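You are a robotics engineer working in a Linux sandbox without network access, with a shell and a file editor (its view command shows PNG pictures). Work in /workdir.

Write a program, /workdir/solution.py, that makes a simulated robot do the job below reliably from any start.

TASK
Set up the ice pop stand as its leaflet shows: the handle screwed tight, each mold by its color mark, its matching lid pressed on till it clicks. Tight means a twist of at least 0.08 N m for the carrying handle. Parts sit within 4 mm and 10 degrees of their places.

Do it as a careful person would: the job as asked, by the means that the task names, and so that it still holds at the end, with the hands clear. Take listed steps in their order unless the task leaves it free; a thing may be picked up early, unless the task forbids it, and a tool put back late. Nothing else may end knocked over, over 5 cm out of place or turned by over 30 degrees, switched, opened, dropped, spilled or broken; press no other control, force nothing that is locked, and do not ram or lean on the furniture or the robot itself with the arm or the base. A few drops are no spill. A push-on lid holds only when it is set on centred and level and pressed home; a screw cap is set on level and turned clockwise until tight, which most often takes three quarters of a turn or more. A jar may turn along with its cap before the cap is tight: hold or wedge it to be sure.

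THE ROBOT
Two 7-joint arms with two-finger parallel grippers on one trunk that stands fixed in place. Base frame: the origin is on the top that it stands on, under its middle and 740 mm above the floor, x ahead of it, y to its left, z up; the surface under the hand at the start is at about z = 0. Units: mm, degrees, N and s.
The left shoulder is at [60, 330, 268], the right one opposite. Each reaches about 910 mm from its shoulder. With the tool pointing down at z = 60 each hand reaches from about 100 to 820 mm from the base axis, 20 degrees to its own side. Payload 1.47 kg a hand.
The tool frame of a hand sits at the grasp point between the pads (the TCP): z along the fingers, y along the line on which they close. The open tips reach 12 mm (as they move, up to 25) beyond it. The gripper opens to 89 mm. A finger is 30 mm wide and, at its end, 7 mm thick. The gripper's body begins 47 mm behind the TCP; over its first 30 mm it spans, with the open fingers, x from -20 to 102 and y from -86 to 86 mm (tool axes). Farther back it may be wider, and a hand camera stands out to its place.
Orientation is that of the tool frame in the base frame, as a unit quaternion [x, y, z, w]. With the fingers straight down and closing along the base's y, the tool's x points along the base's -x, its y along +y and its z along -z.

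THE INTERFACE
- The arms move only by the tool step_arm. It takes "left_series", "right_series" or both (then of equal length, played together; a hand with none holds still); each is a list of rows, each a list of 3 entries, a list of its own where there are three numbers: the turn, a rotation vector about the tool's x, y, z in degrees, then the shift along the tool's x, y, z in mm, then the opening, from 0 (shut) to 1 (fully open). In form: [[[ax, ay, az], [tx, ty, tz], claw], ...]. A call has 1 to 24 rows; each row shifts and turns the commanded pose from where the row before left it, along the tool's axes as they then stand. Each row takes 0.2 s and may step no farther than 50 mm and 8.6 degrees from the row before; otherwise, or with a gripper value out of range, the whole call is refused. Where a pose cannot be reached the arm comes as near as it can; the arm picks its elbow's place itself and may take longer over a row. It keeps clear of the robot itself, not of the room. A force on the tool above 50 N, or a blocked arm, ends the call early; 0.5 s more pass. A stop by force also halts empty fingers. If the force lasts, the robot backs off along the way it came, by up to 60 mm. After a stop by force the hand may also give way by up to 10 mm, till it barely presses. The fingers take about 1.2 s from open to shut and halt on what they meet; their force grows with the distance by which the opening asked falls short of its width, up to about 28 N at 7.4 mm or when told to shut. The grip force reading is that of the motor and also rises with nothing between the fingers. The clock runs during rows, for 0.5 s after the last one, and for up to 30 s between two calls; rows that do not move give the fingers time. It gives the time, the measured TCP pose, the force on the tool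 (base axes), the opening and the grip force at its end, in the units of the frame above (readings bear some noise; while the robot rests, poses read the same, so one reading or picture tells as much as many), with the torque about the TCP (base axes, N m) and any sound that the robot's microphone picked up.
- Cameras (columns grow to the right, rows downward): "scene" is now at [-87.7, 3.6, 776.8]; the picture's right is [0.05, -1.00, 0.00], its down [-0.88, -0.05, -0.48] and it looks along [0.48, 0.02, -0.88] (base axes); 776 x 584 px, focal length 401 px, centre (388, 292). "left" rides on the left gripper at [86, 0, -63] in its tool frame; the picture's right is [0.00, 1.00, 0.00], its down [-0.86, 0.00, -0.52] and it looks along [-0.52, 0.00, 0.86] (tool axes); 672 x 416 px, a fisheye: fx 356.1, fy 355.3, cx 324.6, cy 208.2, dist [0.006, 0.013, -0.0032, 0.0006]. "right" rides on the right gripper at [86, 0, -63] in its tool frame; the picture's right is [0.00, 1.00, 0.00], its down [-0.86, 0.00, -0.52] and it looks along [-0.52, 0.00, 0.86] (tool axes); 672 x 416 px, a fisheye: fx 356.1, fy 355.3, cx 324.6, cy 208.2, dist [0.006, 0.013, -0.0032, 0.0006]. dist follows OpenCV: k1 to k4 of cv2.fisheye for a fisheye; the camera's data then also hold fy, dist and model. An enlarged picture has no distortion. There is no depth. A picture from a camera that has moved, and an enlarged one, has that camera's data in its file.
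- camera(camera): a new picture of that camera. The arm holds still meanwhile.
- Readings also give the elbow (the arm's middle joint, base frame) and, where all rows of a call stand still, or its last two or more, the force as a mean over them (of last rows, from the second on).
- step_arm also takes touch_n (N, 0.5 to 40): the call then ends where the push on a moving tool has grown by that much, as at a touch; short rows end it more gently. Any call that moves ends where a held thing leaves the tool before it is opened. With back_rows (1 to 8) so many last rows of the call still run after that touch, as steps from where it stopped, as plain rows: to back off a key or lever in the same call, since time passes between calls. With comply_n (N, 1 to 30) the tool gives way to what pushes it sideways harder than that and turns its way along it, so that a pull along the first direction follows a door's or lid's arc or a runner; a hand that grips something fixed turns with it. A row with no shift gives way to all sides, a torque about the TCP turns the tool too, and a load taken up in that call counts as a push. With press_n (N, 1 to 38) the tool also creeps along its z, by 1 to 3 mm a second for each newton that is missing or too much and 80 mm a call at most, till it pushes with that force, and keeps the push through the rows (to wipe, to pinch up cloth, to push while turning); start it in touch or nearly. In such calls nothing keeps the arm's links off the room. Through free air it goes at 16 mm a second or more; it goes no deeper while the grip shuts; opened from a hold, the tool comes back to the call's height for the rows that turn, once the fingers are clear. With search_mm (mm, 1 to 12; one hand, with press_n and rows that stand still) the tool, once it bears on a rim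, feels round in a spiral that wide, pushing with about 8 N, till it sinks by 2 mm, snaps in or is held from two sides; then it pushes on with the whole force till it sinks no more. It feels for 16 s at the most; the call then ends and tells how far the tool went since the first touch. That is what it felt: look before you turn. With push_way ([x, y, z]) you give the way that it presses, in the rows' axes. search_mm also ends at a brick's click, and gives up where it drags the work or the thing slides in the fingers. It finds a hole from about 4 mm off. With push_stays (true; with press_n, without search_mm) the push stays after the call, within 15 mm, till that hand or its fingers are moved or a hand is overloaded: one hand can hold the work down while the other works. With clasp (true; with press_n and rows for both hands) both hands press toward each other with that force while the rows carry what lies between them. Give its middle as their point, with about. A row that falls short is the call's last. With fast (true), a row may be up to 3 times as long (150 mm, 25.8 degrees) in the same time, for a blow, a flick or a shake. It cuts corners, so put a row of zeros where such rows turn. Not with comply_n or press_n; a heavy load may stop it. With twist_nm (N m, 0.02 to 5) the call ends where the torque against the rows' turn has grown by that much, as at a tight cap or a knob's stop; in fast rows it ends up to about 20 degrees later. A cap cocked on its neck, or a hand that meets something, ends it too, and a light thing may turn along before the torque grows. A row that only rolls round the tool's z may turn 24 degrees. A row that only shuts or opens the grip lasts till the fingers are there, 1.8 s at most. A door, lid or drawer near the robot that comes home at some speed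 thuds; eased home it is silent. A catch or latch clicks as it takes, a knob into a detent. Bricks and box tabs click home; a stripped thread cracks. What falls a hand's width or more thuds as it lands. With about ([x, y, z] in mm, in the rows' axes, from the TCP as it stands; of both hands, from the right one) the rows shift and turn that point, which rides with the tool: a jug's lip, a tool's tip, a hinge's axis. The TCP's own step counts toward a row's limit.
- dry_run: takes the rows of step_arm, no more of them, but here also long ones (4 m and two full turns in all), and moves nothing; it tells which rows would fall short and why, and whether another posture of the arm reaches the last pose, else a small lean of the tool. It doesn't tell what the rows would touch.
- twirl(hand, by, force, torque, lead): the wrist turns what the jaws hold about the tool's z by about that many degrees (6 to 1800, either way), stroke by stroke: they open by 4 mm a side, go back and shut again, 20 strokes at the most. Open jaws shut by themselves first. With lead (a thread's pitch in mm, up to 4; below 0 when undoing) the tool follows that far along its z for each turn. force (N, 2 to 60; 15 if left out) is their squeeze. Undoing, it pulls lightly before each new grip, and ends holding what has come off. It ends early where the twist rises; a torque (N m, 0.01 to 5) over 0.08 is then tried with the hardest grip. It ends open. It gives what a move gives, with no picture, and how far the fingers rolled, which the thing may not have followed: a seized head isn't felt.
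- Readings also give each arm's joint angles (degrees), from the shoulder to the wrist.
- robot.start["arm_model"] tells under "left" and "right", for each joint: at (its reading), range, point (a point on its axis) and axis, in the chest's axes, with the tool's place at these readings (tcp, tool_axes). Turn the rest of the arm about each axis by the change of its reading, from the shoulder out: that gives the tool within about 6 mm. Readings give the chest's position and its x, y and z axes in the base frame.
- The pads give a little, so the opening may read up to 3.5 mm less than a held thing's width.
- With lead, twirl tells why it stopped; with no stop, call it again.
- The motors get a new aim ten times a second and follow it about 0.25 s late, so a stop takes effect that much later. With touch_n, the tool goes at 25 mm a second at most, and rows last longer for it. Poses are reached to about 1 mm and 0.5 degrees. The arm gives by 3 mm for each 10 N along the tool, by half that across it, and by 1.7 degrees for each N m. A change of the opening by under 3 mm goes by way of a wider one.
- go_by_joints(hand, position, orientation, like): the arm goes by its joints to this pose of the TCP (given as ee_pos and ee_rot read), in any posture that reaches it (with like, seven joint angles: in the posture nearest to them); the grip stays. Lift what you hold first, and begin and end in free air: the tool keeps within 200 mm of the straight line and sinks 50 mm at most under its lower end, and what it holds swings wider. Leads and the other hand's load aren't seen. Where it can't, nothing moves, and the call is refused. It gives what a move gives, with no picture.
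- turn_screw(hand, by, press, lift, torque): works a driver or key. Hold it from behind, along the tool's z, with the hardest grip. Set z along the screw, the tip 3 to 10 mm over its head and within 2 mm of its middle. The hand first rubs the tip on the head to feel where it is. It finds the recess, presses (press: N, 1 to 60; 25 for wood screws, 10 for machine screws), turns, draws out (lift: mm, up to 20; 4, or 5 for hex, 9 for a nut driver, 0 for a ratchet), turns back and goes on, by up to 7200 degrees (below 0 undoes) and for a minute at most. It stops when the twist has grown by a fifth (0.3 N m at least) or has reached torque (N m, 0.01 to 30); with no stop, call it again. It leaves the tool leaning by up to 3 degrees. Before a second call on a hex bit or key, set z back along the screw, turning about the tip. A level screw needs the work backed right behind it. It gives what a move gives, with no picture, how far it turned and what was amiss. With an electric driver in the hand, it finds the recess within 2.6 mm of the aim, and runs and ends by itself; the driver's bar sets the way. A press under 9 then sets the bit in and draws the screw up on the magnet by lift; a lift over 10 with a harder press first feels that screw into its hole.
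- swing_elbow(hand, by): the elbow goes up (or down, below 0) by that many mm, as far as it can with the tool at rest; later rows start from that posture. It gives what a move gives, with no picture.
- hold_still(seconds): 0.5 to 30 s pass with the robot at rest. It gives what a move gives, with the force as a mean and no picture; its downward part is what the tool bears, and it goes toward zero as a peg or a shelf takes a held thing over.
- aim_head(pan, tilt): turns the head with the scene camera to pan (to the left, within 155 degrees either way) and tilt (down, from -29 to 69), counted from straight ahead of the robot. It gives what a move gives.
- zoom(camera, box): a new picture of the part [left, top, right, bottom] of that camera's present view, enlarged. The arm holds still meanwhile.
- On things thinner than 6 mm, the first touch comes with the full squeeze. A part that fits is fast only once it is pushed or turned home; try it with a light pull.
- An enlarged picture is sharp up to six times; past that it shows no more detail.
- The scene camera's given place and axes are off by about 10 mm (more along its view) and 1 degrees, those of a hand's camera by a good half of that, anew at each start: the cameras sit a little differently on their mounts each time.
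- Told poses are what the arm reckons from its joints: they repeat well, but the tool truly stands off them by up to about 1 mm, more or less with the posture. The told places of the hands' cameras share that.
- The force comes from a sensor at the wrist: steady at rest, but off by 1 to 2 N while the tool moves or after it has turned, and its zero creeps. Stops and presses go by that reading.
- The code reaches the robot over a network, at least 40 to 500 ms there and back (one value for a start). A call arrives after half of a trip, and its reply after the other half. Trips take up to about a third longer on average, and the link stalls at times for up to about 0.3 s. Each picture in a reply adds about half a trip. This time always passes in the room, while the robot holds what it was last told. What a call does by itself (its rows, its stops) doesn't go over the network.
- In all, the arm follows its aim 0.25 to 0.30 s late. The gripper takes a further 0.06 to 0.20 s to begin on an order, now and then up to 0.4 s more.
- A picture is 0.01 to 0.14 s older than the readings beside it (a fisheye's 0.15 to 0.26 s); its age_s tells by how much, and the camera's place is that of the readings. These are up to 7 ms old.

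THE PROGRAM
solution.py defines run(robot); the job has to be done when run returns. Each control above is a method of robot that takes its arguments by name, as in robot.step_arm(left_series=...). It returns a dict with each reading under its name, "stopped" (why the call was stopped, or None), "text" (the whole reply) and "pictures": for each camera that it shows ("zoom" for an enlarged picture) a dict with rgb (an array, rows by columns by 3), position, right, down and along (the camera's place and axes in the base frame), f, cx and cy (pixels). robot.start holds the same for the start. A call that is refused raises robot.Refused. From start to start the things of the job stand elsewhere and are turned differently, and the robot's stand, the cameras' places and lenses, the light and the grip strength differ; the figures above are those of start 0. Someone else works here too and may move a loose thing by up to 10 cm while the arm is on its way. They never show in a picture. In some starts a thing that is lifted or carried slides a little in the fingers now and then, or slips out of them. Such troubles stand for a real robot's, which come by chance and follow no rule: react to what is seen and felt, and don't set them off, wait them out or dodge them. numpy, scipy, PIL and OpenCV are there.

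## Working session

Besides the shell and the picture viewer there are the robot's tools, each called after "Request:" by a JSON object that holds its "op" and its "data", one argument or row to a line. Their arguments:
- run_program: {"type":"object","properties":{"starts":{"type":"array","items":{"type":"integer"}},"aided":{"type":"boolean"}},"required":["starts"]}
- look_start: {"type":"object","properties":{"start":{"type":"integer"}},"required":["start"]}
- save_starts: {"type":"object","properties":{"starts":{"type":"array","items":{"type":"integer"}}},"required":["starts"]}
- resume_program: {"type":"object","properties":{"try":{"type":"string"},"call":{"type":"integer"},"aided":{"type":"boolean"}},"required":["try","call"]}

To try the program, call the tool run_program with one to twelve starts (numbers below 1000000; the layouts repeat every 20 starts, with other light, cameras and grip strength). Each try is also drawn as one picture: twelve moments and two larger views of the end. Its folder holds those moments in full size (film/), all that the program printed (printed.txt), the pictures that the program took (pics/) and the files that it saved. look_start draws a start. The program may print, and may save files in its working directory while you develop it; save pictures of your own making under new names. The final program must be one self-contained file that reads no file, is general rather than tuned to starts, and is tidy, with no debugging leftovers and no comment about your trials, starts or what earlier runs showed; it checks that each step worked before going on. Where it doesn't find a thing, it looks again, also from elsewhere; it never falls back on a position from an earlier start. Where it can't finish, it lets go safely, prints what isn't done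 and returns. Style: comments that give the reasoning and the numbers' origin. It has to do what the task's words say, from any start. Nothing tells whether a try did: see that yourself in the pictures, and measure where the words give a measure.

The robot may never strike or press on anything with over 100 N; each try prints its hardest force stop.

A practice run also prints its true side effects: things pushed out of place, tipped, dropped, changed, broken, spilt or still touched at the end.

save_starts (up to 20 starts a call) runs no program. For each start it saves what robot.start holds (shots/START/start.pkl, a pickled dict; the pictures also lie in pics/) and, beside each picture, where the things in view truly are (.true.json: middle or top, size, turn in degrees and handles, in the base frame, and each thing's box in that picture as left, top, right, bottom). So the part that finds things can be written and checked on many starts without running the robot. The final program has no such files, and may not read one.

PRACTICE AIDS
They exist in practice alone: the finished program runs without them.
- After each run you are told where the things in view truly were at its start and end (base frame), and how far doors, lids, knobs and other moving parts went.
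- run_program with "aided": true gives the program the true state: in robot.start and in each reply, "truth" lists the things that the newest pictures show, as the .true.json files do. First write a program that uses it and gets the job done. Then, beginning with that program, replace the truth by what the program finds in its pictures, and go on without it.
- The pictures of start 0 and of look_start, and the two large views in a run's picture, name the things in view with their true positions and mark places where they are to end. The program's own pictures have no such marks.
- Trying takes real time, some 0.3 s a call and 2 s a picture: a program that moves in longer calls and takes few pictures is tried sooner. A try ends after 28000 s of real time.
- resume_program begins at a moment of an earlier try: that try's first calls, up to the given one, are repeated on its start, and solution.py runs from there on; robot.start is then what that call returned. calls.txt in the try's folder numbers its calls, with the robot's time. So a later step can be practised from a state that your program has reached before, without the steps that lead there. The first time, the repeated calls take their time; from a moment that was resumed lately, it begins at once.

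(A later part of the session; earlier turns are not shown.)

```bash
cd /workdir; cat src/00_doc.py src/10_geometry.py src/20_shapes.py
```

```text
"""Sets up the ice pop stand: screws the handle in, stands each mold in the slot at its colour
mark, and presses each lid on till it clicks.

The robot first calibrates its cameras on the stand's marks and finds every part by fitting its
outline to pictures. A mold lies on its side, so one hand picks it up and the other takes it by the
rim. Each step is checked by sight, touch or sound; after any trouble the robot looks round, finds
what has moved or fallen, and tries again.
"""
import contextlib
import itertools
import re

import cv2
import numpy as np
from scipy.optimize import least_squares, linear_sum_assignment
from scipy.spatial.distance import cdist
from scipy.spatial.transform import Rotation

# ---------------------------------------------------------------------------
# Poses: 4 x 4 matrices; mm and degrees throughout
# ---------------------------------------------------------------------------


def shift(x=0.0, y=0.0, z=0.0):
    pose = np.eye(4)
    pose[:3, 3] = x, y, z
    return pose


def turn(x=0.0, y=0.0, z=0.0):
    """A turn by the rotation vector (x, y, z)."""
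    pose = np.eye(4)
    pose[:3, :3] = cv2.Rodrigues(np.radians([x, y, z]))[0]
    return pose


def inverse(pose):
    return np.linalg.inv(pose)


def carry(pose, points):
    """Points given in a pose's own frame, in the frame that the pose is given in."""
    return np.asarray(points, float) @ pose[:3, :3].T + pose[:3, 3]


def rotation_vector(matrix):
    return Rotation.from_matrix(matrix[:3, :3]).as_rotvec(degrees=True)


def nudge(pose, change, pivot=None):
    """The pose shifted by change[:3] and turned by change[3:] about a pivot, in the outer axes."""
    pivot = pose[:3, 3] if pivot is None else pivot
    return shift(*(pivot + change[:3])) @ turn(*change[3:]) @ shift(*-pivot) @ pose


def level_with(pose, other):
    """The pose moved straight up or down to the other's height."""
    return shift(z=other[2, 3] - pose[2, 3]) @ pose


def raised(pose, height):
    """The pose moved straight up to a height, if it is lower."""
    return shift(z=max(0.0, height - pose[2, 3])) @ pose


def heading(pose):
    """How far a pose is turned about the vertical, read off its y axis."""
    return np.degrees(np.arctan2(-pose[0, 1], pose[1, 1]))


def angle_between(a, b):
    return np.degrees(np.arctan2(np.linalg.norm(np.cross(a, b)), np.dot(a, b)))


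def distance(a, b):
    return np.linalg.norm(a[:3, 3] - b[:3, 3])


def misturn(a, b):
    return np.degrees(np.arccos(np.clip((np.sum(a[:3, :3] * b[:3, :3]) - 1) / 2, -1, 1)))


def pointing_down(yaw=0.0, lean=0.0):
    """The tool from above. At yaw 0 its camera is on the -x side; it leans toward the camera."""
    return turn(z=yaw) @ turn(y=180.0 - lean)


def glide(start, goal, shares, extra_roll=0.0):
    """Poses at these shares of the way: z swings the short way while the tool rolls about it."""
    swing = np.cross(start[:3, 2], goal[:3, 2])
    swing *= angle_between(start[:3, 2], goal[:3, 2]) / (np.linalg.norm(swing) + 1e-12)
    roll = heading(inverse(turn(*swing) @ start) @ goal) + extra_roll
    poses = np.array([turn(*(s * swing)) @ start @ turn(z=s * roll) for s in shares])
    poses[:, :3, 3] = start[:3, 3] + np.outer(shares, goal[:3, 3] - start[:3, 3])
    return poses


def stepped(start, corners, stride, twist=8.0):
    """Poses from the start through the corners, at most stride mm and twist degrees apart."""
    poses = []
    for corner in corners:
        size = max(distance(start, corner) / stride, misturn(start, corner) / twist)
        count = max(1, int(np.ceil(size)))
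        poses.extend(glide(start, corner, np.arange(1, count + 1) / count))
        start = corner
    return poses


def grid(step, x=0.0, y=0.0, z=0.0):
    """All shifts, in steps, of up to x, y and z either way."""
    return np.array(list(itertools.product(*[np.arange(-(r // step), r // step + 1) * step for r in (x, y, z)])))


# A box is the matrix that takes the cube from -1 to 1 onto it, so pose @ box moves it.

def box(x, y, z):
    """The box between these limits."""
    limits = np.array([x, y, z], float)
    return shift(*limits.mean(1)) @ np.diag([*np.ptp(limits, axis=1) / 2, 1.0])


def beam(a, b, half_width):
    """A square beam from point a to point b that reaches on past both by most of its half width."""
    length = np.linalg.norm(b - a)
    lean = np.cross((0, 0, 1), b - a)
    lean *= angle_between((0, 0, 1), b - a) / (np.linalg.norm(lean) + 1e-12)
    across = -half_width, half_width
    return shift(*a) @ turn(*lean) @ box(across, across, (-0.8 * half_width, length + 0.8 * half_width))


def grown(solid, margin):
    return solid @ np.diag([*(1 + margin / np.linalg.norm(solid[:3, :3], axis=0)), 1.0])


def lowest(boxes):
    return (boxes[..., 2, 3] - np.abs(boxes[..., 2, :3]).sum(-1)).min()


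def gap(some, others, enough=40.0):
    """The least room between two sets of boxes, by separating axes; below 0 where they overlap."""
    some, others = np.reshape(some, (-1, 4, 4)), np.reshape(others, (-1, 4, 4))
    apart = others[None, :, :3, 3] - some[:, None, :3, 3]
    extent = np.abs(some[:, None, :3, :3]).sum(3) + np.abs(others[None, :, :3, :3]).sum(3)
    i, j = np.nonzero((np.abs(apart) - extent).max(2) < enough)
    if not len(i):
        return enough
    a, b = some[i, :3, :3].transpose(0, 2, 1), others[j, :3, :3].transpose(0, 2, 1)
    axes = np.concatenate([a, b, np.cross(a[:, :, None], b[:, None]).reshape(-1, 9, 3)], 1)
    length = np.linalg.norm(axes, axis=2)
    room = (np.abs(np.einsum("pak,pk->pa", axes, apart[i, j]))
            - np.abs(axes @ np.concatenate([a, b], 1).transpose(0, 2, 1)).sum(2))
    return min(enough, np.where(length > 1e-3, room / (length + 1e-9), -np.inf).max(1).min())


def blocked(eye, points, boxes):
    """Which points a box hides from the eye. A box that a point merely rests on does not count."""
    if not len(boxes) or not len(points):
        return np.zeros(len(points), bool)
    into = inverse(np.asarray(boxes))
    origin = (into[:, :3, :3] @ eye + into[:, :3, 3])[:, None]
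    way = (points - eye) @ into[:, :3, :3].transpose(0, 2, 1) + 1e-12
    low, high = (-1 - origin) / way, (1 - origin) / way
    enter, leave = np.minimum(low, high).max(2), np.maximum(low, high).min(2)
    end = 1 - 4.0 / np.linalg.norm(points - eye, axis=1)
    return ((enter < leave) & (enter > 0) & (enter < end)).any(0)


# ---------------------------------------------------------------------------
# The parts, measured in close-up pictures. Each has z up as it is fitted, y along its width
# and x across it.
# ---------------------------------------------------------------------------

LEAFLET_ORDER = ("yellow", "blue", "pink", "purple", "black", "green")

STAND_TOP = 37.0        # the stand's frame is in the middle of its top face
SLOT_DEPTH = 29.5
STUD_HEIGHT = 12.0
SEATS = [(row, column) for row in (1, -1) for column in (-1, 0, 1)]
SEAT_PITCH = 66.0
SLOT_ROW = 32.0
MARK_ROW = 50.5
MOLD_LENGTH = 85.0      # a mold's frame is in the middle of its rim
STICK_LENGTH = 62.0     # a lid's frame is under its plate
PLUG_LENGTH = 6.0
TAB_TOP = 44.0
HANDLE_LENGTH = 143.0   # the handle's frame is in the mouth of its socket
BOARD_TOP = 10.0
RACK_TOP = 80.0
RACK_PLACES = [(row * 34.0, column * 76.0) for row in (1, -1) for column in (-1, 0, 1)]
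RING = 32               # points round each level of a piece


def piece(power, *levels):
    """Points of a convex piece through superellipses, each (z, size in x, size in y).

    The power is 2 for a round piece; the higher it is, the sharper are the corners.
    """
    angles = np.arange(RING) * 2 * np.pi / RING
    ring = np.stack([np.cos(angles), np.sin(angles)], 1).round(9)
    ring = np.sign(ring) * np.abs(ring) ** (2 / power)
    return np.concatenate([np.c_[ring * (x / 2, y / 2), np.full(len(ring), z)] for z, x, y in levels])


# What the cameras look for: lists of convex pieces. Of the stand, these are its colour marks.
SHAPES = {
    "stand": [piece(200, (0, 9, 34)) + (row * MARK_ROW, column * SEAT_PITCH, 0) for row, column in SEATS],
    "mold": [piece(5, (0, 23.6, 45.6), (-83, 19.6, 37.6), (-MOLD_LENGTH, 16.5, 34.5))],
    "lid": [piece(30, (0, 28, 50), (1.3, 30, 52), (2.7, 30, 52), (4, 28, 50)),
            piece(8, (4, 10, 22), (42, 10, 22), (43.4, 8.8, 20.8), (TAB_TOP, 6, 18)),
            piece(200, (0, 17.5, 35), (-4, 17.5, 35), (-PLUG_LENGTH, 13.5, 31)),
            piece(200, (-PLUG_LENGTH, 3, 11), (-59, 3, 11), (-STICK_LENGTH, 1.5, 6))],
    "handle": [piece(2, (0, 16, 16), (13, 16, 16), (14, 14, 14)),
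               piece(2, (14, 12, 12), (117, 12, 12)),
               piece(2, (117, 24, 24), (121, 32, 32), (138, 32, 32), (HANDLE_LENGTH, 24, 24))],
}
KNOB_MIDDLE = 130.0     # from any side the handle's knob looks much like this ball
BALL = [piece(2, *[(16.5 * np.sin(a), 33 * np.cos(a), 33 * np.cos(a)) for a in np.radians(range(-75, 76, 15))])]
SLOTS = [piece(200, (0, 24, 44)) + (row * SLOT_ROW, column * SEAT_PITCH, 0) for row, column in SEATS]

# What the hands keep clear of: boxes. Four of them make an octagon round the handle's knob.
SOLIDS = {
    "stand": np.array([box((-60, 60), (-105, 105), (-STAND_TOP, 0))]),
    "mold": np.array([box((-12, 12), (-23, 23), (-42, 0)), box((-11, 11), (-21, 21), (-MOLD_LENGTH, -42))]),
    "lid": np.array([box((-15, 15), (-26, 26), (0, 4)), box((-5, 5), (-11, 11), (4, TAB_TOP)),
                     box((-9, 9), (-18, 18), (-PLUG_LENGTH, 0)), box((-2, 2), (-6, 6), (-STICK_LENGTH, 0))]),
    "handle": np.array([box((-7, 7), (-7, 7), (0, 117))]
                       + [turn(z=a) @ box((-16, 16), (-6.7, 6.7), (117, HANDLE_LENGTH)) for a in range(0, 180, 45)]),
}
MIDDLES = {"stand": 0.0, "mold": -MOLD_LENGTH / 2, "lid": 4.0, "handle": 85.0}   # along z, as seen

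CLUTTER = box((-200, 900), (-900, 900), (-40, 33))  # the table, and the boards with their rails
# The robot's fixed parts: foot, plate and pole under its head, and the arms' columns as octagons.
POSTS = (0, 0), (60, 330), (60, -330)
TRUNK = [box((-52, 52), (-52, 52), (0, 60)), box((-100, 78), (-30, 30), (55, 112)),
         box((-60, 28), (-22, 22), (100, 800))]
TRUNK += [shift(*post) @ turn(z=a) @ box((-65, 65), (-27, 27), (0, 400))
          for post in POSTS[1:] for a in range(0, 180, 45)]
# In the frame of the rack's six places. It is open in front, with a board to either side; behind it
# the leaflet leans back to the wall.
RACK = box((-65, 75), (-115, 115), (-RACK_TOP, 0))
RACK_PLATES = [box((-62, 75), (-115, 115), (-5, 0)), box((-65, 75), (-118, 118), (-RACK_TOP, -74)),
               box((-62, 75), (104, 113), (-74, -5)), box((-62, 75), (-113, -104), (-74, -5))]
BOARDS = [box((-235, 20), side, (-RACK_TOP, BOARD_TOP - RACK_TOP - 1)) for side in ((130, 325), (-325, -130))]
LEAFLET = shift(75, 0, -RACK_TOP) @ turn(y=26) @ box((0, 100), (-250, 240), (0, 310))
WALL = box((255, 500), (-1500, 1500), (-100, 1200))


class Part:
    """A part: where it is, and whether it is fitted."""

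    def __init__(self, kind, colour):
        self.kind, self.colour = kind, colour
        self.name = f"{colour} {kind}" if colour in LEAFLET_ORDER else kind
        self.shape, self.solid = SHAPES[kind], SOLIDS[kind]
        self.pose = None        # None while it is lost
        self.hint = None        # about where it should be then
        self.home = None        # where it was last picked up
        self.searches = 0       # that did not find it
        self.fitted = False

    def found(self, support, pose, needed):
        """Take a pose that a search has given; if it is in doubt, only as a hint for a closer look."""
        if support > needed:
            self.pose = pose
        elif self.hint is None:
            self.hint = pose

    def middle(self, pose=None):
        return carry(self.pose if pose is None else pose, (0, 0, MIDDLES[self.kind]))
```

```bash
cd /workdir; cat src/30_vision.py src/40_arm.py
```

```text
# ---------------------------------------------------------------------------
# Vision: a known shape is searched for by the contrast along its outline, then fitted to edges
# ---------------------------------------------------------------------------

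# Hue and saturation after white balance. Wood and grey are there to compete with the parts.
TINTS = {name: saturation * np.exp(1j * np.radians(hue)) for name, hue, saturation in (
    ("yellow", 47, 0.88), ("blue", 227, 0.72), ("pink", 333, 0.58), ("purple", 268, 0.61),
    ("green", 133, 0.61), ("wood", 34, 0.53), ("shaded wood", 29, 0.66), ("grey", 0, 0.0))}
DARK = 0.36             # black parts show about 0.23 of white, shaded white 0.5 and more


def white_of(rgb):
    """A camera's colour for white: the bright, pale, unclipped pixels (table, stand, wall)."""
    pixels = rgb[::3, ::3].reshape(-1, 3).astype(np.float32)
    top = pixels.max(1)
    pale = pixels[(pixels.min(1) > 0.55 * top) & (top < 250)]
    return np.median(pale[pale.sum(1) >= np.percentile(pale.sum(1), 60)], 0)


def sample(image, uv):
    """Interpolated values of an image at an array (rows, columns, 2) of pixel positions."""
    return cv2.remap(image, uv.astype(np.float32) - 0.5, None, cv2.INTER_LINEAR,
                     borderMode=cv2.BORDER_REPLICATE)


def distinct(found, count, middle=(0, 0, 0)):
    """The first few poses that a search has found whose middles are 25 mm apart."""
    poses = []
    for _, pose in found:
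        if len(poses) < count and all(np.linalg.norm(carry(pose - known, middle)) > 25 for known in poses):
            poses.append(pose)
    return poses


class View:
    """A picture with its camera. The mount is the frame in which the camera's error is constant."""

    def __init__(self, picture, mount, white, error, hands=()):
        self.picture, self.mount = picture, mount
        balanced = picture["rgb"].astype(np.float32) / white
        self.image = cv2.GaussianBlur(balanced, (0, 0), 0.7)
        # A lens blurs light, not pixel values: only with the gamma undone does an edge keep its place.
        self.light = cv2.GaussianBlur(balanced ** 2.2, (0, 0), 0.7)
        self.hands = list(hands)    # boxes round the robot's hands as they stood
        self.maps = {}
        self.fresh = None           # where it differs from an earlier picture, from 0 to 1
        self.correct(error)

    def correct(self, error):
        """Put the camera where it truly is: off its told place by a shift and a turn."""
        told = np.array([self.picture[axis] for axis in ("right", "down", "along")])
        self.origin = self.picture["position"] + self.mount @ error[:3]
        self.axes = told @ turn(*(self.mount @ error[3:]))[:3, :3].T

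    def compare(self, before):
        """Mark what has changed since a picture from the same place; searches then heed only that.
        Grain and soft shadows change a pixel by under 0.05 of white."""
        if before.image.shape == self.image.shape:
            change = np.abs(cv2.GaussianBlur(self.image - before.image, (0, 0), 1.0)).max(2)
            self.fresh = cv2.dilate(np.clip(10 * change - 0.5, 0, 1), np.ones((7, 7)))
        return self

    def project(self, points):
        lens = self.picture
        x, y, z = np.moveaxis((points - self.origin) @ self.axes.T, -1, 0)
        if lens.get("model") == "fisheye":
            radius = np.hypot(x, y) + 1e-9
            angle = np.arctan2(radius, z)
            scale = angle * np.polyval([*lens["dist"][::-1], 1.0], angle ** 2) / radius
        else:
            scale = 1.0 / np.maximum(z, 1.0)
        return np.stack([lens["cx"] + lens["f"] * x * scale,
                         lens["cy"] + lens.get("fy", lens["f"]) * y * scale], -1)

    def slopes(self, points):
        """Pixels per mm that each point moves along the base's axes: (points, 2, 3)."""
        here = self.project(points)
        return np.stack([self.project(points + 0.1 * axis) - here for axis in np.eye(3)], -1) / 0.1

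    def pixels_per_mm(self, point):
        return self.picture["f"] / np.linalg.norm(point - self.origin)

    def shows(self, uv, border=4):
        """Which pixel positions are in the picture."""
        return ((uv > border) & (uv < np.array(self.image.shape[1::-1]) - border)).all(-1)

    def tint(self):
        """Hue and saturation as one complex number. In the darkest pixels they are mostly grain."""
        hue, saturation, value = cv2.split(cv2.cvtColor(self.image, cv2.COLOR_RGB2HSV))
        return saturation * value / (value + 0.02) * np.exp(1j * np.radians(hue))

    def shares(self):
        """For each colour and pixel, from 0 to 1, how surely it is of that colour. "any" is any
        of the six but black, which slots and shadows look like too."""
        tint = self.tint()
        votes = {name: np.exp(-np.abs(tint - TINTS[name]) ** 2 / 0.04, dtype=np.float32) for name in TINTS}
        total = sum(votes.values()) + 1e-9
        votes["any"] = sum(votes[name] for name in LEAFLET_ORDER if name != "black")
        votes["black"] = votes["grey"] / (1 + np.exp(np.minimum((self.image.max(2) - DARK) / 0.04, 30)))
        return {name: votes[name] / total for name in (*LEAFLET_ORDER, "any")}

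    def maps_of(self, colour):
        """The maps made for a colour. They are large, so only one colour's are kept."""
        if colour not in self.maps:
            self.maps = {colour: {}}
        return self.maps[colour]

    def likeness(self, colour, blur):
        """A colour's share or, for None, the picture itself, blurred."""
        maps = self.maps_of(colour)
        if blur not in maps:
            maps[blur] = cv2.GaussianBlur(self.shares()[colour] if colour else self.image, (0, 0), blur)
        return maps[blur]

    def tinge(self, colour):
        """Like a colour's share, but it fades only slowly where glare washes it out, as on edges."""
        maps = self.maps_of(colour)
        if "tinge" not in maps:
            tint, tinge = self.tint(), self.shares()[colour]
            for name in LEAFLET_ORDER if colour == "any" else (colour,):
                if name == "black":
                    more = np.minimum(1, 2.8 * (DARK + 0.2 - self.image.max(2))) - 1.5 * np.abs(tint)
                else:
                    more = np.minimum(1, (tint / TINTS[name]).real) - 1.6 * np.abs((tint / TINTS[name]).imag)
                tinge = np.maximum(tinge, more, dtype=np.float32)
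            maps["tinge"] = tinge
        return maps["tinge"]


class Finder:
    """Looks for one shape in some views; boxes in the way hide parts of its outline."""

    def __init__(self, views, shape, colour, in_the_way=(), least_seen=0.0):
        self.views, self.shape, self.colour = views, shape, colour
        self.in_the_way = list(in_the_way)
        self.least_seen = least_seen    # if a smaller share of the outline is in view, support suffers

    def outline(self, view, pose, spacing):
        """Points on the silhouette that nothing hides, their pixels and outward normals, and how
        many points the whole silhouette has."""
        pieces = [carry(pose, points) for points in self.shape]
        # Hulls are taken in a flat picture aimed at the shape, where straight edges stay straight.
        ahead = np.concatenate(pieces).mean(0) - view.origin
        ahead /= np.linalg.norm(ahead)
        side = np.cross(view.axes[1], ahead)
        basis = np.array([side, np.cross(ahead, side), ahead])

        def flatten(points):
            x = (points - view.origin) @ basis.T
            return view.picture["f"] * x[:, :2] / np.maximum(x[:, 2:], 1.0)

        hulls = []
        for points in pieces:
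            ring = cv2.convexHull(flatten(points).astype(np.float32), returnPoints=False).ravel()
            hulls.append(points[np.append(ring, ring[0])])
        rims = [flatten(hull) for hull in hulls]
        points, ways, owners = [], [], []
        for own, (hull, rim) in enumerate(zip(hulls, rims)):
            run = np.append(0, np.cumsum(np.hypot(*np.diff(rim, axis=0).T)))
            at = np.arange(min(spacing, run[-1]) / 2, run[-1], spacing)
            points.append(np.stack([np.interp(at, run, hull[:, i]) for i in range(3)], 1))
            ways.append(np.diff(hull, axis=0)[np.searchsorted(run, at, "right") - 1])
            owners.append(np.full(len(at), own))
        points, ways, owners = map(np.concatenate, (points, ways, owners))
        flat, outer = flatten(points), np.ones(len(points), bool)
        for own, rim in enumerate(rims):
            edge, off = np.diff(rim, axis=0), flat[:, None] - rim[:-1]
            depth = (edge[:, 0] * off[..., 1] - edge[:, 1] * off[..., 0]) / (np.hypot(*edge.T) + 1e-9)
            outer &= (owners == own) | (depth.min(1) < -1.5)
        seen = outer & ~blocked(view.origin, points, self.in_the_way + view.hands)
        points, ways = points[seen], ways[seen]
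        uv = view.project(points)
        along = view.project(points + 0.1 * ways / np.linalg.norm(ways, axis=1)[:, None]) - uv
        normals = along[:, ::-1] * (1, -1) / (np.hypot(*along.T)[:, None] + 1e-12)
        return points, uv, normals, outer.sum()

    def contrast(self, view, pose, offsets, step):
        """How well the outline parts the shape from its ground, for each of many small shifts:
        the sums over its points, and how many count."""
        scale = view.pixels_per_mm(pose[:3, 3])
        points, uv, normals, whole = self.outline(view, pose, 4.0 * scale)
        if not len(points):
            return np.zeros((2, len(offsets)))
        uv = uv + (offsets @ view.slopes(points).reshape(-1, 3).T).reshape(len(offsets), -1, 2)
        reach = max(1.5, 0.6 * step * scale)
        image = view.likeness(self.colour, 0.5 * round(reach))
        across = sample(image, uv - reach * normals) - sample(image, uv + reach * normals)
        if self.colour is None:
            # White and steel have no colour of their own: any clean edge along the outline
            # counts, however faint, but print and wood grain, which also change along it, do not.
            way = 1.5 * reach * normals[:, ::-1] * (1, -1)
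            along = np.linalg.norm(sample(image, uv - way) - sample(image, uv + way), axis=2)
            across = np.linalg.norm(across, axis=2)
            across = (across - along) / (across + along + 0.04)
        if view.fresh is not None:
            across *= 0.2 + 0.8 * sample(view.fresh, uv)
        seen = view.shows(uv)
        # A mostly hidden outline must not win on the strength of a few points.
        return np.array([(across * seen).sum(1), np.maximum(seen.sum(1), 0.5 * whole)])

    def search(self, seeds, offsets, step):
        """The best shift of each seed pose, as (score, pose), the best first."""
        found = []
        for seed in seeds:
            total, count = sum(self.contrast(view, seed, offsets, step) for view in self.views)
            score = total / np.maximum(count, 1)
            found.append((float(score.max()), shift(*offsets[score.argmax()]) @ seed))
        return sorted(found, key=lambda item: -item[0])

    def edges(self, view, pose, reach):
        """The picture's edges within reach (pixels) of the outline: the outline's points and
        normals, the pixels matched, and how clear each match is (0 to 1)."""
        points, uv, normals, _ = self.outline(view, pose, 3.0)
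        seen = view.shows(uv)
        points, uv, normals = points[seen], uv[seen], normals[seen]
        if not len(points):
            return points, normals, uv, np.zeros(0)
        scale, reach = view.pixels_per_mm(pose[:3, 3]), int(np.ceil(reach))
        deep = int(max(3, 3.5 * scale))     # glossy parts mirror their ground for 3 mm from the outline
        lines = uv[:, None] + np.arange(-reach - deep, reach + 4)[:, None] * normals[:, None]
        way = max(1.0, 0.4 * scale) * normals[:, None, ::-1] * (1, -1)

        def profile(image):
            return np.mean([sample(image, lines + side * way) for side in (-2, -1, 0, 1, 2)], 0)

        def at(values, offset):
            return values[:, deep + offset:deep + offset + 2 * reach + 1]

        def slope(values, offset):
            return np.linalg.norm(at(values, offset + 1) - at(values, offset - 1), axis=2)

        light, strength = profile(view.light), slope(profile(view.image), 0)
        before, here, after = [slope(light, offset) for offset in (-1, 0, 1)]
        clear = strength / (strength + 0.04) * (here >= before) * (here > after)
        if self.colour is not None:
            tinge = profile(view.tinge(self.colour))
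            inside = np.max([at(tinge, -2), at(tinge, -3), np.mean([at(tinge, -k) for k in range(2, deep + 1)], 0)], 0)
            clear *= np.sqrt(np.clip(2.0 * (inside - np.minimum(at(tinge, 2), at(tinge, 3))) - 0.1, 0, 1))
            clear *= strength ** 2 / (strength ** 2 + 0.03 ** 2)
        offsets = np.arange(-reach, reach + 1)
        best = np.arange(len(points)), (clear * np.exp(-0.5 * (offsets / (reach + 1.0)) ** 2)).argmax(1)
        bend = np.minimum(before[best] - 2 * here[best] + after[best], -1e-6)
        offset = offsets[best[1]] + np.clip(0.5 * (before[best] - after[best]) / bend, -0.5, 0.5)
        return points, normals, uv + offset[:, None] * normals, clear[best]

    def fit(self, guess, spread, frame=None, reach=4.0):
        """Fit a pose to the edges: (support, pose).

        spread tells how far the guess may be off, in mm along and degrees about the axes of a
        frame (by default the base's axes at the guess); reach, how far off (mm) edges are looked
        for at first.
        """
        frame = shift(*guess[:3, 3]) if frame is None else frame
        pivot, axes = frame[:3, 3], np.kron(np.eye(2), frame[:3, :3])
        stiffness = axes @ np.diag(1.0 / np.square(spread)) @ axes.T
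        change, pose = np.zeros(6), guess
        for share in (1.0, 1.0, 0.7, 0.7, 0.5, 0.35, 0.25, 0.0):
            matrix, pull = stiffness.copy(), -stiffness @ change
            for view in self.views:
                scale = view.pixels_per_mm(pivot)
                # Neighbouring points err together: 8 mm of outline make one measure, which is
                # good to 0.25 mm and a thousandth of the distance.
                trust = 3.0 / (8 * scale) / (scale * (0.25 + np.linalg.norm(pivot - view.origin) / 1000)) ** 2
                pixels = max(2.0, 0.8 * scale, share * reach * scale)
                points, normals, found, clear = self.edges(view, pose, pixels)
                if len(points):
                    miss = ((found - view.project(points)) * normals).sum(1)
                    slope = np.einsum("pi,pij->pj", normals, view.slopes(points))
                    slope = np.hstack([slope, np.radians(np.cross(points - pivot - change[:3], slope))])
                    weight = trust * clear / (1 + (miss / (0.4 * pixels)) ** 2)
                    matrix += slope.T @ (weight[:, None] * slope)
                    pull += slope.T @ (weight * miss)
            change += np.linalg.solve(matrix, pull)
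            pose = nudge(guess, change, pivot)
        return self.support(pose), pose

    def support(self, pose):
        """The share of the outline in view that has an edge within 1 mm, or 1.5 pixels."""
        hits = [[]]
        for view in self.views:
            near = max(1.5, view.pixels_per_mm(pose[:3, 3]))
            points, _, found, clear = self.edges(view, pose, near + 0.5)
            hits.append((np.linalg.norm(found - view.project(points), axis=1) < near) & (clear > 0.3))
        hits = np.concatenate(hits)
        whole = sum(self.outline(view, pose, 3.0)[3] for view in self.views) if self.least_seen else 0
        share = hits.sum() / max(len(hits), 40, self.least_seen * whole)
        # With no colour to tell them by, stray edges fit more easily: squared, the shares compare.
        return share if self.colour else share ** 2

    def best(self, seeds, offsets, step, spread, frame=None, tries=2):
        """Search, then fit the best few: (support, pose)."""
        found = self.search(seeds, offsets, step)[:tries]
        reach = np.clip(3.0, step, 1.5 * step)
        return max((self.fit(pose, spread, frame, reach) for _, pose in found), key=lambda item: item[0])

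    def scan(self, seeds, offsets, step, spread):
        """The same for rows of like things, which also fit fairly well one place off: a dozen
        places are each tried at finer turns."""
        fits = [self.best([pose @ turn(z=yaw) for yaw in (-4, -2, 0, 2, 4)], grid(2, 6, 6), 2, spread, tries=1)
                for pose in distinct(self.search(seeds, offsets, step), 12)]
        return max(fits, key=lambda item: item[0])


class KnobFinder(Finder):
    """Looks for a round outline whose middle is white."""

    def contrast(self, view, pose, offsets, step):
        total, count = super().contrast(view, pose, offsets, step)
        point = carry(pose, self.shape[0].mean(0))
        image = view.likeness(None, round(3 * view.pixels_per_mm(point)))
        middle = sample(image, view.project(point + offsets)[None])[0]
        return np.array([total * (middle.min(1) > np.maximum(0.8 * middle.max(1), DARK)), count])


def calibrate(views, sightings, stand, spread):
    """A camera's error from its views of the stand's marks: (error, stand's pose, worst slack).

    sightings holds the stand as each view alone shows it; spread, how far the stand may be off
    in x, y, z and heading. Each view gets some slack, since the arm stands up to 1 mm off.
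    """
    marks, matches = Finder(views, SHAPES["stand"], "any"), []
    for view, sighting in zip(views, sightings):
        points, normals, found, clear = marks.edges(view, sighting, 2.0)
        good = clear > 0.3
        matches.append((carry(inverse(sighting), points[good]), normals[good], found[good]))

    def placed(values):
        return nudge(stand, np.array([*values[6:9], 0, 0, values[9]]))

    def misses(values):
        slack = values[10:].reshape(-1, 3)
        # What is expected beforehand: the mount within 8 mm and 0.7 degrees, the arm within 0.5 mm.
        rows = [values[:3] / 8.0, values[3:6] / 0.7, values[6:10] / spread, slack.ravel() / 0.5]
        for view, off, (points, normals, found) in zip(views, slack, matches):
            view.correct(values[:6])
            miss = ((view.project(carry(placed(values), points) + off) - found) * normals).sum(1)
            rows.append(miss / 2.0)
        return np.concatenate(rows)

    values = least_squares(misses, np.zeros(10 + 3 * len(views))).x
    misses(values)
    return values[:6], placed(values), np.abs(values[10:]).max()


def patches(amount, points, count):
    """The middles of the largest patches of an amount (0 to 1) on a map of points 4 mm apart."""
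    amount, found = cv2.GaussianBlur(amount.astype(np.float32), (0, 0), 2.5), []
    while len(found) < count and amount.max() > 0.15:
        found.append(points[np.unravel_index(amount.argmax(), amount.shape)])
        amount[np.linalg.norm(points - found[-1], axis=2) < 40] = 0
    return np.reshape(found, (-1, 3))


# ---------------------------------------------------------------------------
# The robot: its arms' joints and bodies, its moves and its cameras
# ---------------------------------------------------------------------------

FULLY_OPEN = 88.7
PAD_MIDDLE = 8.0        # along the tool's z
CAMERA_IN_TOOL = np.array([86.0, 0.0, -63.0])
CAMERA_PITCH = 31.2     # between the tool's z and the camera's view


class Trouble(Exception):
    """A step did not work out."""


def fingertip(opening):
    """How far the tips reach beyond the TCP: 26 mm at most, as the fingers swing on 55 mm links."""
    return 26 - 55 + np.sqrt(55 ** 2 - (opening / 2 - 9.5) ** 2)


def hand_boxes(opening):
    """The hand in the tool's frame, as measured in pictures from the other hand; pads first."""
    half, tip = opening / 2, fingertip(opening)
    finger = [box((-16, 16), (half, half + 7), (tip - 40, tip)),
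              box((-8, 8), (half, half + 13), (tip - 50, tip - 9)),
              shift(0, half + 15, tip - 43) @ turn(x=-40) @ box((-7, 7), (0, 44), (-20, 0)),
              box((-7, 7), (0, min(half + 50, 86)), (-85, -47))]
    body = [box((-20, 28), (-51, 51), (-80, -47)), box((-28, 32), (-51, 51), (-112, -80)),
            box((-37, 37), (-51, 51), (-150, -112)),
            box((-56, -34), (-17, 17), (-118, -81)),    # plug housing
            box((70, 108), (-16, 16), (-99, -60)),      # camera
            box((30, 95), (-16, 16), (-127, -92)),      # its bracket
            box((-42, 42), (-42, 42), (-290, -150))]    # last link of the arm
    return np.array([turn(z=side) @ part for part in finger for side in (0, 180)] + body)


def viewpoint(point, yaw, slant, away):
    """The tool pose whose camera looks at a point from so far away, slanting from the vertical."""
    pose = pointing_down(yaw, slant - CAMERA_PITCH)
    sight = turn(y=-CAMERA_PITCH)[:3, 2]
    return shift(*point) @ pose @ shift(*-(CAMERA_IN_TOOL + away * sight))


class Camera:
    """A camera with what has been learned of it: its white and its mount's error."""

    def __init__(self, robot, name, picture, mount):
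        self.robot, self.name = robot, name
        self.white, self.error = white_of(picture["rgb"]), np.zeros(6)
        self.first, self.first_mount = View(picture, mount[:3, :3], self.white, self.error), mount

    def take(self, mount, hands, points=None):
        """A view; given points, it is enlarged to the part of the picture that holds them."""
        if points is None:
            picture = self.robot.camera(camera=self.name)["pictures"][self.name]
        else:
            self.first.correct(self.error)
            uv = self.first.project(carry(self.first_mount @ inverse(mount), points))
            size = np.array(self.first.image.shape[1::-1])
            low = np.clip(uv.min(0) - 8, 0, size - 80)
            high = np.clip(uv.max(0) + 8, low + 70, size - 1)
            reply = self.robot.zoom(camera=self.name, box=[int(v) for v in (*low, *high)])
            picture = reply["pictures"]["zoom"]
        return View(picture, mount[:3, :3], self.white, self.error, hands)


class Arm:
    """One arm: its readings, what it holds, and a model of its joints."""

    def __init__(self, start, side):
        self.side, self.sign = side, 1 if side == "left" else -1
        self.load = None            # the part that it holds,
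        self.hold = None            # that part's pose in the tool's frame,
        self.held_width = None      # and the opening that it is held with
        self.read(start)
        self.opening = self.width   # as last asked for
        model = start["arm_model"][side]
        chest = shift(*start["chest position"])
        chest[:3, :3] = np.transpose(start["chest axes"])
        self.zero, self.range = np.array(model["at"]), np.array(model["range"])
        self.range[3, 1] -= 3       # before the elbow's own stop, the forearm meets the upper arm
        self.points = carry(chest, model["point"])
        self.axes = model["axis"] @ chest[:3, :3].T
        self.axes /= np.linalg.norm(self.axes, axis=1)[:, None]
        self.tool = chest @ shift(*model["tcp"]) @ turn(*rotation_vector(np.transpose(model["tool_axes"])))
        self.twists = np.zeros((7, 4, 4))
        self.twists[:, :3, :3] = np.cross(np.eye(3), self.axes[:, None])
        self.twists[:, :3, 3] = np.cross(self.points, self.axes)
        # At rest the hand and the elbow are out at their side, clear of the other arm and of the head's view.
        self.rest = shift(400, 420 * self.sign, 320) @ pointing_down(135 * self.sign)
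        self.rest_joints = self.solve(self.rest, np.array([29.0, -31, -33, 125, -17, 82, -43]))

    def read(self, reply):
        self.pose = shift(*reply[f"{self.side}_ee_pos"])
        self.pose[:3, :3] = Rotation.from_quat(reply[f"{self.side}_ee_rot"]).as_matrix()
        self.joints = np.array(reply[f"{self.side}_joint angles"])
        self.width = reply[f"{self.side}_grip_width"]
        self.force = np.array(reply[f"{self.side}_wrist_force"])
        if self.load:
            self.load.pose = self.pose @ self.hold

    def forward(self, joints):
        """The tool's pose, and a point on each joint's axis and that axis."""
        angles = np.radians(joints - self.zero)[:, None, None]
        turns = np.eye(4) + np.sin(angles) * self.twists + (1 - np.cos(angles)) * self.twists @ self.twists
        chain = np.array(list(itertools.accumulate(turns, np.matmul)))
        points = np.einsum("jik,jk->ji", chain[:, :3, :3], self.points) + chain[:, :3, 3]
        return chain[-1] @ self.tool, points, np.einsum("jik,jk->ji", chain[:, :3, :3], self.axes)

    def solve(self, goal, joints):
        """Joint angles for a pose by least steps from the given ones, as the robot takes them."""
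        for _ in range(40):
            tool, points, axes = self.forward(joints)
            turning = cv2.Rodrigues(goal[:3, :3] @ tool[:3, :3].T)[0].ravel()
            miss = np.append((goal[:3, 3] - tool[:3, 3]) / 300, turning)    # 300 mm weigh as a radian
            if np.abs(miss).max() < 2e-3:
                return joints
            slopes = np.vstack([np.cross(axes, tool[:3, 3] - points).T / 300, axes.T])
            step = slopes.T @ np.linalg.solve(slopes @ slopes.T + 1e-3 * np.eye(6), miss)
            joints = joints + np.degrees(step) * min(1, 0.3 / np.abs(step).max())
        return None

    def follow(self, poses, joints, spare):
        """The joint angles along a path; None if one jumps or runs to within spare of its limit."""
        track = []
        for pose in poses:
            after = self.solve(pose, joints)
            if after is None or np.abs(after - joints).max() > 25:
                return None
            room = [np.minimum(q - self.range[:, 0], self.range[:, 1] - q) for q in (joints, after)]
            if ((room[1] < spare) & (room[1] < room[0] - 0.3)).any():
                return None
            track.append(after)
            joints = after
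        return track

    def can_go(self, corners):
        """Whether the arm, as it stands, can go on from corner to corner."""
        return bool(self.follow(stepped(self.pose, corners, 8), self.joints, spare=2.0))

    def at_ease(self, joints):
        """Whether a posture leaves good ways on: the wrist bent its usual way, since it can flip over
        where it is straight, and the elbow not swung in toward the head's pole."""
        return joints[5] > 18 and self.sign * self.forward(joints)[1][3, 1] > 210

    def links(self, joints):
        """Boxes round the upper arm, the forearm and the wrist."""
        tool, points, _ = self.forward(joints)
        shoulder, elbow, wrist = points[[1, 3, 5]]
        return [beam(shoulder, elbow, 65), beam(elbow, wrist, 60), beam(wrist, carry(tool, (0, 0, -247)), 50)]

    def bones(self, joints):
        """Points along the arm's middle line, link by link from its column to the back of its hand."""
        tool, points, _ = self.forward(joints)
        knots = np.array([points[1] * (1, 1, 0), *points[[1, 3, 5]], *carry(tool, ((0, 0, -247), (0, 0, -180)))])
        return np.linspace(knots[:-1], knots[1:], 8, axis=1)

    def hand(self):
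        """Boxes round the hand as it stands."""
        return list(self.pose @ hand_boxes(self.width))
```

```bash
cd /workdir; cat src/50_rig.py
```

```text
SPARE_JOINTS = np.array([12, 12, 12, 8, 12, 12, 16])    # degrees that plans leave for corrections
ARMS_APART = 178.0      # the robot holds an arm back at 155 to 190 mm from the other's middle line,
COLUMN_APART = 150.0    # and its wrist at about this far from its own column's


class Rig:
    """Both arms and the three cameras, with moves that keep clear of all that is known."""

    def __init__(self, robot):
        self.robot = robot
        self.arms = [Arm(robot.start, side) for side in ("left", "right")]
        self.cameras = {arm.side: Camera(robot, arm.side, robot.start["pictures"][arm.side], arm.pose)
                        for arm in self.arms}
        self.parts = []
        self.fixtures = []  # boxes round the rack
        self.backdrop = []  # and round the leaflet and the wall; these are wide of the mark, so they hide nothing
        self.boards = []    # and round the boards, which only fingertips and dragged parts come near
        self.barred = []    # where an arm fell short: (arm, pose)
        self.clicks = 0     # how many the microphone has picked up
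        self.call("aim_head", pan=0.0, tilt=62.0)   # the middle of the work is then mid-picture
        self.cameras["scene"] = Camera(robot, "scene", robot.camera(camera="scene")["pictures"]["scene"], np.eye(4))

    def other(self, arm):
        return self.arms[arm is self.arms[0]]

    def call(self, control, **arguments):
        try:
            reply = getattr(self.robot, control)(**arguments)
        except self.robot.Refused as refusal:
            raise Trouble(f"{control} was refused: {refusal}") from None
        for arm in self.arms:
            arm.read(reply)
        self.clicks += bool(re.search("heard:.*(snap|click)", reply["text"]))
        return reply

    def look(self, arm=None, points=None):
        """A view from a hand's camera or, without an arm, from the head."""
        hands = [part for each in self.arms for part in each.hand()]
        if arm is None:
            links = [part for each in self.arms for part in each.links(each.joints)]
            return self.cameras["scene"].take(np.eye(4), hands + links, points)
        return self.cameras[arm.side].take(arm.pose, arm.hand()[:6] + self.other(arm).hand(), points)

    # -- Keeping clear

    def things(self, but=()):
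        """Boxes round the known things."""
        return self.fixtures + [solid for part in self.parts if part.pose is not None and part not in but
                                for solid in part.pose @ part.solid]

    def hand_room(self, poses, opening, but=(), load=None, floor=None):
        """The least gap between a hand at these poses, with its load's boxes, and the things.

        Given a floor, the fingers may reach down to it; else they too stay above the clutter.
        """
        hand = np.array(poses)[:, None] @ hand_boxes(opening)
        things = self.things(but) + self.backdrop + TRUNK
        room = min(gap(hand, things), gap(hand if floor is None else hand[:, 4:], CLUTTER))
        if floor is not None and (lowest(hand) < floor or gap(hand[:, :4], self.boards) < 0):
            return -1.0
        if load is not None:
            room = min(room, gap(np.array(poses)[:, None] @ load, things))
        return room

    def arm_room(self, arm, poses, track, other_pose=None, other_joints=None):
        """The least gap between an arm along a path and the other arm, or its links and the things."""
        other = self.other(arm)
        if other_pose is None:
            other_pose, other_joints = other.pose, other.joints
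        links = np.array([arm.links(joints) for joints in track])
        hand = np.array(poses)[:, None] @ hand_boxes(arm.width)
        other_hand = list(other_pose @ hand_boxes(other.width))
        # The joint model is good to 6 mm, and the robot's elbow strays some more from its guess.
        return min(gap(links, other_hand + self.things([arm.load]) + self.backdrop) - 15,
                   gap(hand, other.links(other_joints)) - 15, gap(hand, other_hand),
                   self.elbow_room(arm, track, other_joints))

    def elbow_room(self, arm, track, other_joints):
        """How far an arm stays from where the robot would hold it back, from itself or the other one."""
        bones, others = np.array([arm.bones(joints) for joints in track]), self.other(arm).bones(other_joints)
        return min(cdist(bones.reshape(-1, 3), others.reshape(-1, 3)).min() - ARMS_APART,
                   cdist(bones[:, 3:].reshape(-1, 3), bones[0, 0]).min() - COLUMN_APART)

    def is_barred(self, arm, poses):
        """Whether some poses come near one at which the arm fell short, and which it has since left."""
        bars = [bar for who, bar in self.barred if who is arm and distance(arm.pose, bar) > 40]
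        return any(distance(pose, bar) < 35 and misturn(pose, bar) < 4 for bar in bars for pose in poses)

    def reach(self, arm, poses):
        """The joint angles along these poses when the arm comes to them from its rest, with the
        other one at its own; or None."""
        if self.is_barred(arm, poses):
            return None
        for extra_roll in (0, 360, -360):
            track = arm.follow(self.leg(arm.rest, poses[0], extra_roll), arm.rest_joints, spare=SPARE_JOINTS)
            track = track and arm.follow(poses, track[-1], spare=SPARE_JOINTS)
            if track and self.elbow_room(arm, track, self.other(arm).rest_joints) > 3:
                return track
        return None

    @staticmethod
    def leg(start, goal, extra_roll):
        """A straight way in rows of at most 40 mm and 8 degrees."""
        fine = glide(start, goal, (0.05,), extra_roll)[0]
        count = max(1, int(np.ceil(20 * max(distance(start, fine) / 40, misturn(start, fine) / 8))))
        return list(glide(start, goal, np.arange(1, count + 1) / count, extra_roll))

    def route(self, arm, goal, onward=()):
        """Poses that take a hand to a goal in free air: straight, or else up, across and down.
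        The arm arrives in a posture from which it can go onward."""
        load = arm.hold @ arm.load.solid if arm.load else None

        def room(poses):
            return self.hand_room(poses, max(arm.width, arm.opening), [arm.load], load)

        # No more room is asked for on the way than there is at its ends.
        wanted = min(18.0, room([arm.pose]) - 1, room([goal]) - 1)
        apart = min(3.0, self.arm_room(arm, [arm.pose], [arm.joints]) - 2)
        aside = np.array([340.0, 240 * arm.sign, 340])
        best = -np.inf, None
        for height, turn_aside in ((0, None), (220, None), (280, None), (350, None), (300, 0), (300, 1)):
            first, last = raised(arm.pose, height), raised(goal, height)
            for extra_roll in (0, 360, -360):
                if turn_aside is None:
                    across = self.leg(first, last, extra_roll)
                else:   # All turning is done before or after a stop out at the arm's own side.
                    via = (first, last)[turn_aside].copy()
                    via[:3, 3] = aside
                    across = (self.leg(first, via, extra_roll * turn_aside)
                              + self.leg(via, last, extra_roll * (1 - turn_aside)))
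                poses = (stepped(arm.pose, [first], 30) if distance(arm.pose, first) else []) + across
                poses += stepped(last, [goal], 30) if distance(last, goal) else []
                track = not self.is_barred(arm, poses[:-1]) and arm.follow(poses, arm.joints, spare=5.0)
                if track and arm.follow([goal, *stepped(goal, onward, 20)], track[-1], spare=5.0):
                    spare = min(room(stepped(arm.pose, poses, 15, 5)) - wanted,
                                self.arm_room(arm, poses, track) - apart)
                    if spare >= 0:
                        return poses
                    best = max(best, (spare, poses), key=lambda item: item[0])
                    break
        if best[0] < min(0.0, 5 - wanted):
            raise Trouble(f"the {arm.side} arm has no clear way")
        return best[1]

    # -- Moving

    def play(self, arm, poses, **options):
        """Play poses as rows, and a still one so that a picture finds the arm at rest.

        Gives the last reply; only a touch that was asked for may end the rows early.
        """
        poses = list(poses) + ([] if options else [poses[-1]])
        for begin in range(0, len(poses), 24):
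            rows, before = [], arm.pose
            for pose in poses[begin:begin + 24]:
                step = inverse(before) @ pose
                turning = rotation_vector(step)
                turning *= min(1.0, 8.55 / (np.linalg.norm(turning) + 1e-9))
                rows.append([turning.tolist(), step[:3, 3].tolist(), min(1.0, arm.opening / FULLY_OPEN)])
                before = before @ shift(*step[:3, 3]) @ turn(*turning)
            reply = self.call("step_arm", **{f"{arm.side}_series": rows}, **options)
            self.check_load(arm)
            if options and reply["stopped"]:
                break
            if not options and (distance(arm.pose, before) > 6 or misturn(arm.pose, before) > 4):
                self.barred.append((arm, arm.pose))
                raise Trouble(f"the {arm.side} arm fell short")
        return reply

    def check_load(self, arm):
        """Fingers that have shut further get time to shut fully, which shows that they are empty."""
        if arm.load and arm.width < max(1.5, arm.held_width - 2):
            self.call("hold_still", seconds=1.0)
            arm.held_width = arm.width
            if arm.width < 1.5:
                part, arm.load = arm.load, None
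                part.pose = None
                self.grip(arm, 12.0)    # till it opens, the robot goes on reporting the loss
                raise Trouble(f"the {part.name} slipped out of the {arm.side} hand")

    def move(self, arm, *corners):
        """Straight from corner to corner."""
        self.play(arm, stepped(arm.pose, corners, 20))

    def feel(self, arm, *corners, force=6.0, stride=5.0):
        """The same, slowly, till a touch; gives how far from the last corner that ended."""
        self.play(arm, stepped(arm.pose, corners, stride), touch_n=force)
        return distance(arm.pose, corners[-1])

    def ease(self, arm, *corners):
        """Slowly through a tight place where nothing should touch."""
        if self.feel(arm, *corners) > 4:
            raise Trouble(f"something is in the way of the {arm.side} hand")

    def free_way(self, arm, goal, onward):
        """A route; if the joints have wandered too far for one, the arm first goes to its rest."""
        try:
            return self.route(arm, goal, onward)
        except Trouble:
            self.retire(arm, always=True)
            return self.route(arm, goal, onward)

    def travel(self, arm, goal, *onward):
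        self.play(arm, self.free_way(arm, goal, onward))

    def rehearse(self, arm, way):
        """Whether the robot, which keeps wide of its own body, would let an arm go to a way and along it."""
        self.retire(self.other(arm))
        try:
            poses = self.free_way(arm, way[0], way[1:]) + way[1:]
            poses = poses[::-1][::1 + len(poses) // 24][::-1]
            steps = [inverse(before) @ after for before, after in zip([arm.pose] + poses, poses)]
            rows = [[rotation_vector(step).tolist(), step[:3, 3].tolist(), 0.6] for step in steps]
            return f"{arm.side} hand would fall short" not in self.robot.dry_run(**{f"{arm.side}_series": rows})
        except (Trouble, self.robot.Refused):
            return False

    def grip(self, arm, opening):
        arm.opening = opening
        self.call("step_arm", **{f"{arm.side}_series": [[[0, 0, 0], [0, 0, 0], min(1.0, opening / FULLY_OPEN)]]})

    def retire(self, arm, always=False):
        """Take an arm to its rest, and its elbow back if it has wandered."""
        if distance(arm.pose, arm.rest) > 10:
            try:
                poses = self.route(arm, arm.rest)
            except Trouble:     # too wound up for a straight way: up over everything, then by the joints
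                clear = [shift(0, side * arm.sign) @ raised(arm.pose, z) for z in (330, 270) for side in (0, 100)]
                clear = [pose for pose in clear if arm.can_go([pose])]
                if not clear:
                    raise
                poses = stepped(arm.pose, clear[:1], 20)
            self.play(arm, poses)
        if np.abs(arm.joints - arm.rest_joints).max() > (3 if always else 12):
            try:
                self.call("go_by_joints", hand=arm.side, like=arm.rest_joints.tolist(),
                          position=arm.rest[:3, 3].tolist(),
                          orientation=Rotation.from_matrix(arm.rest[:3, :3]).as_quat().tolist())
            except Trouble:     # if the hand is there, the elbow can wait till the other arm has gone
                if distance(arm.pose, arm.rest) > 10:
                    raise
```

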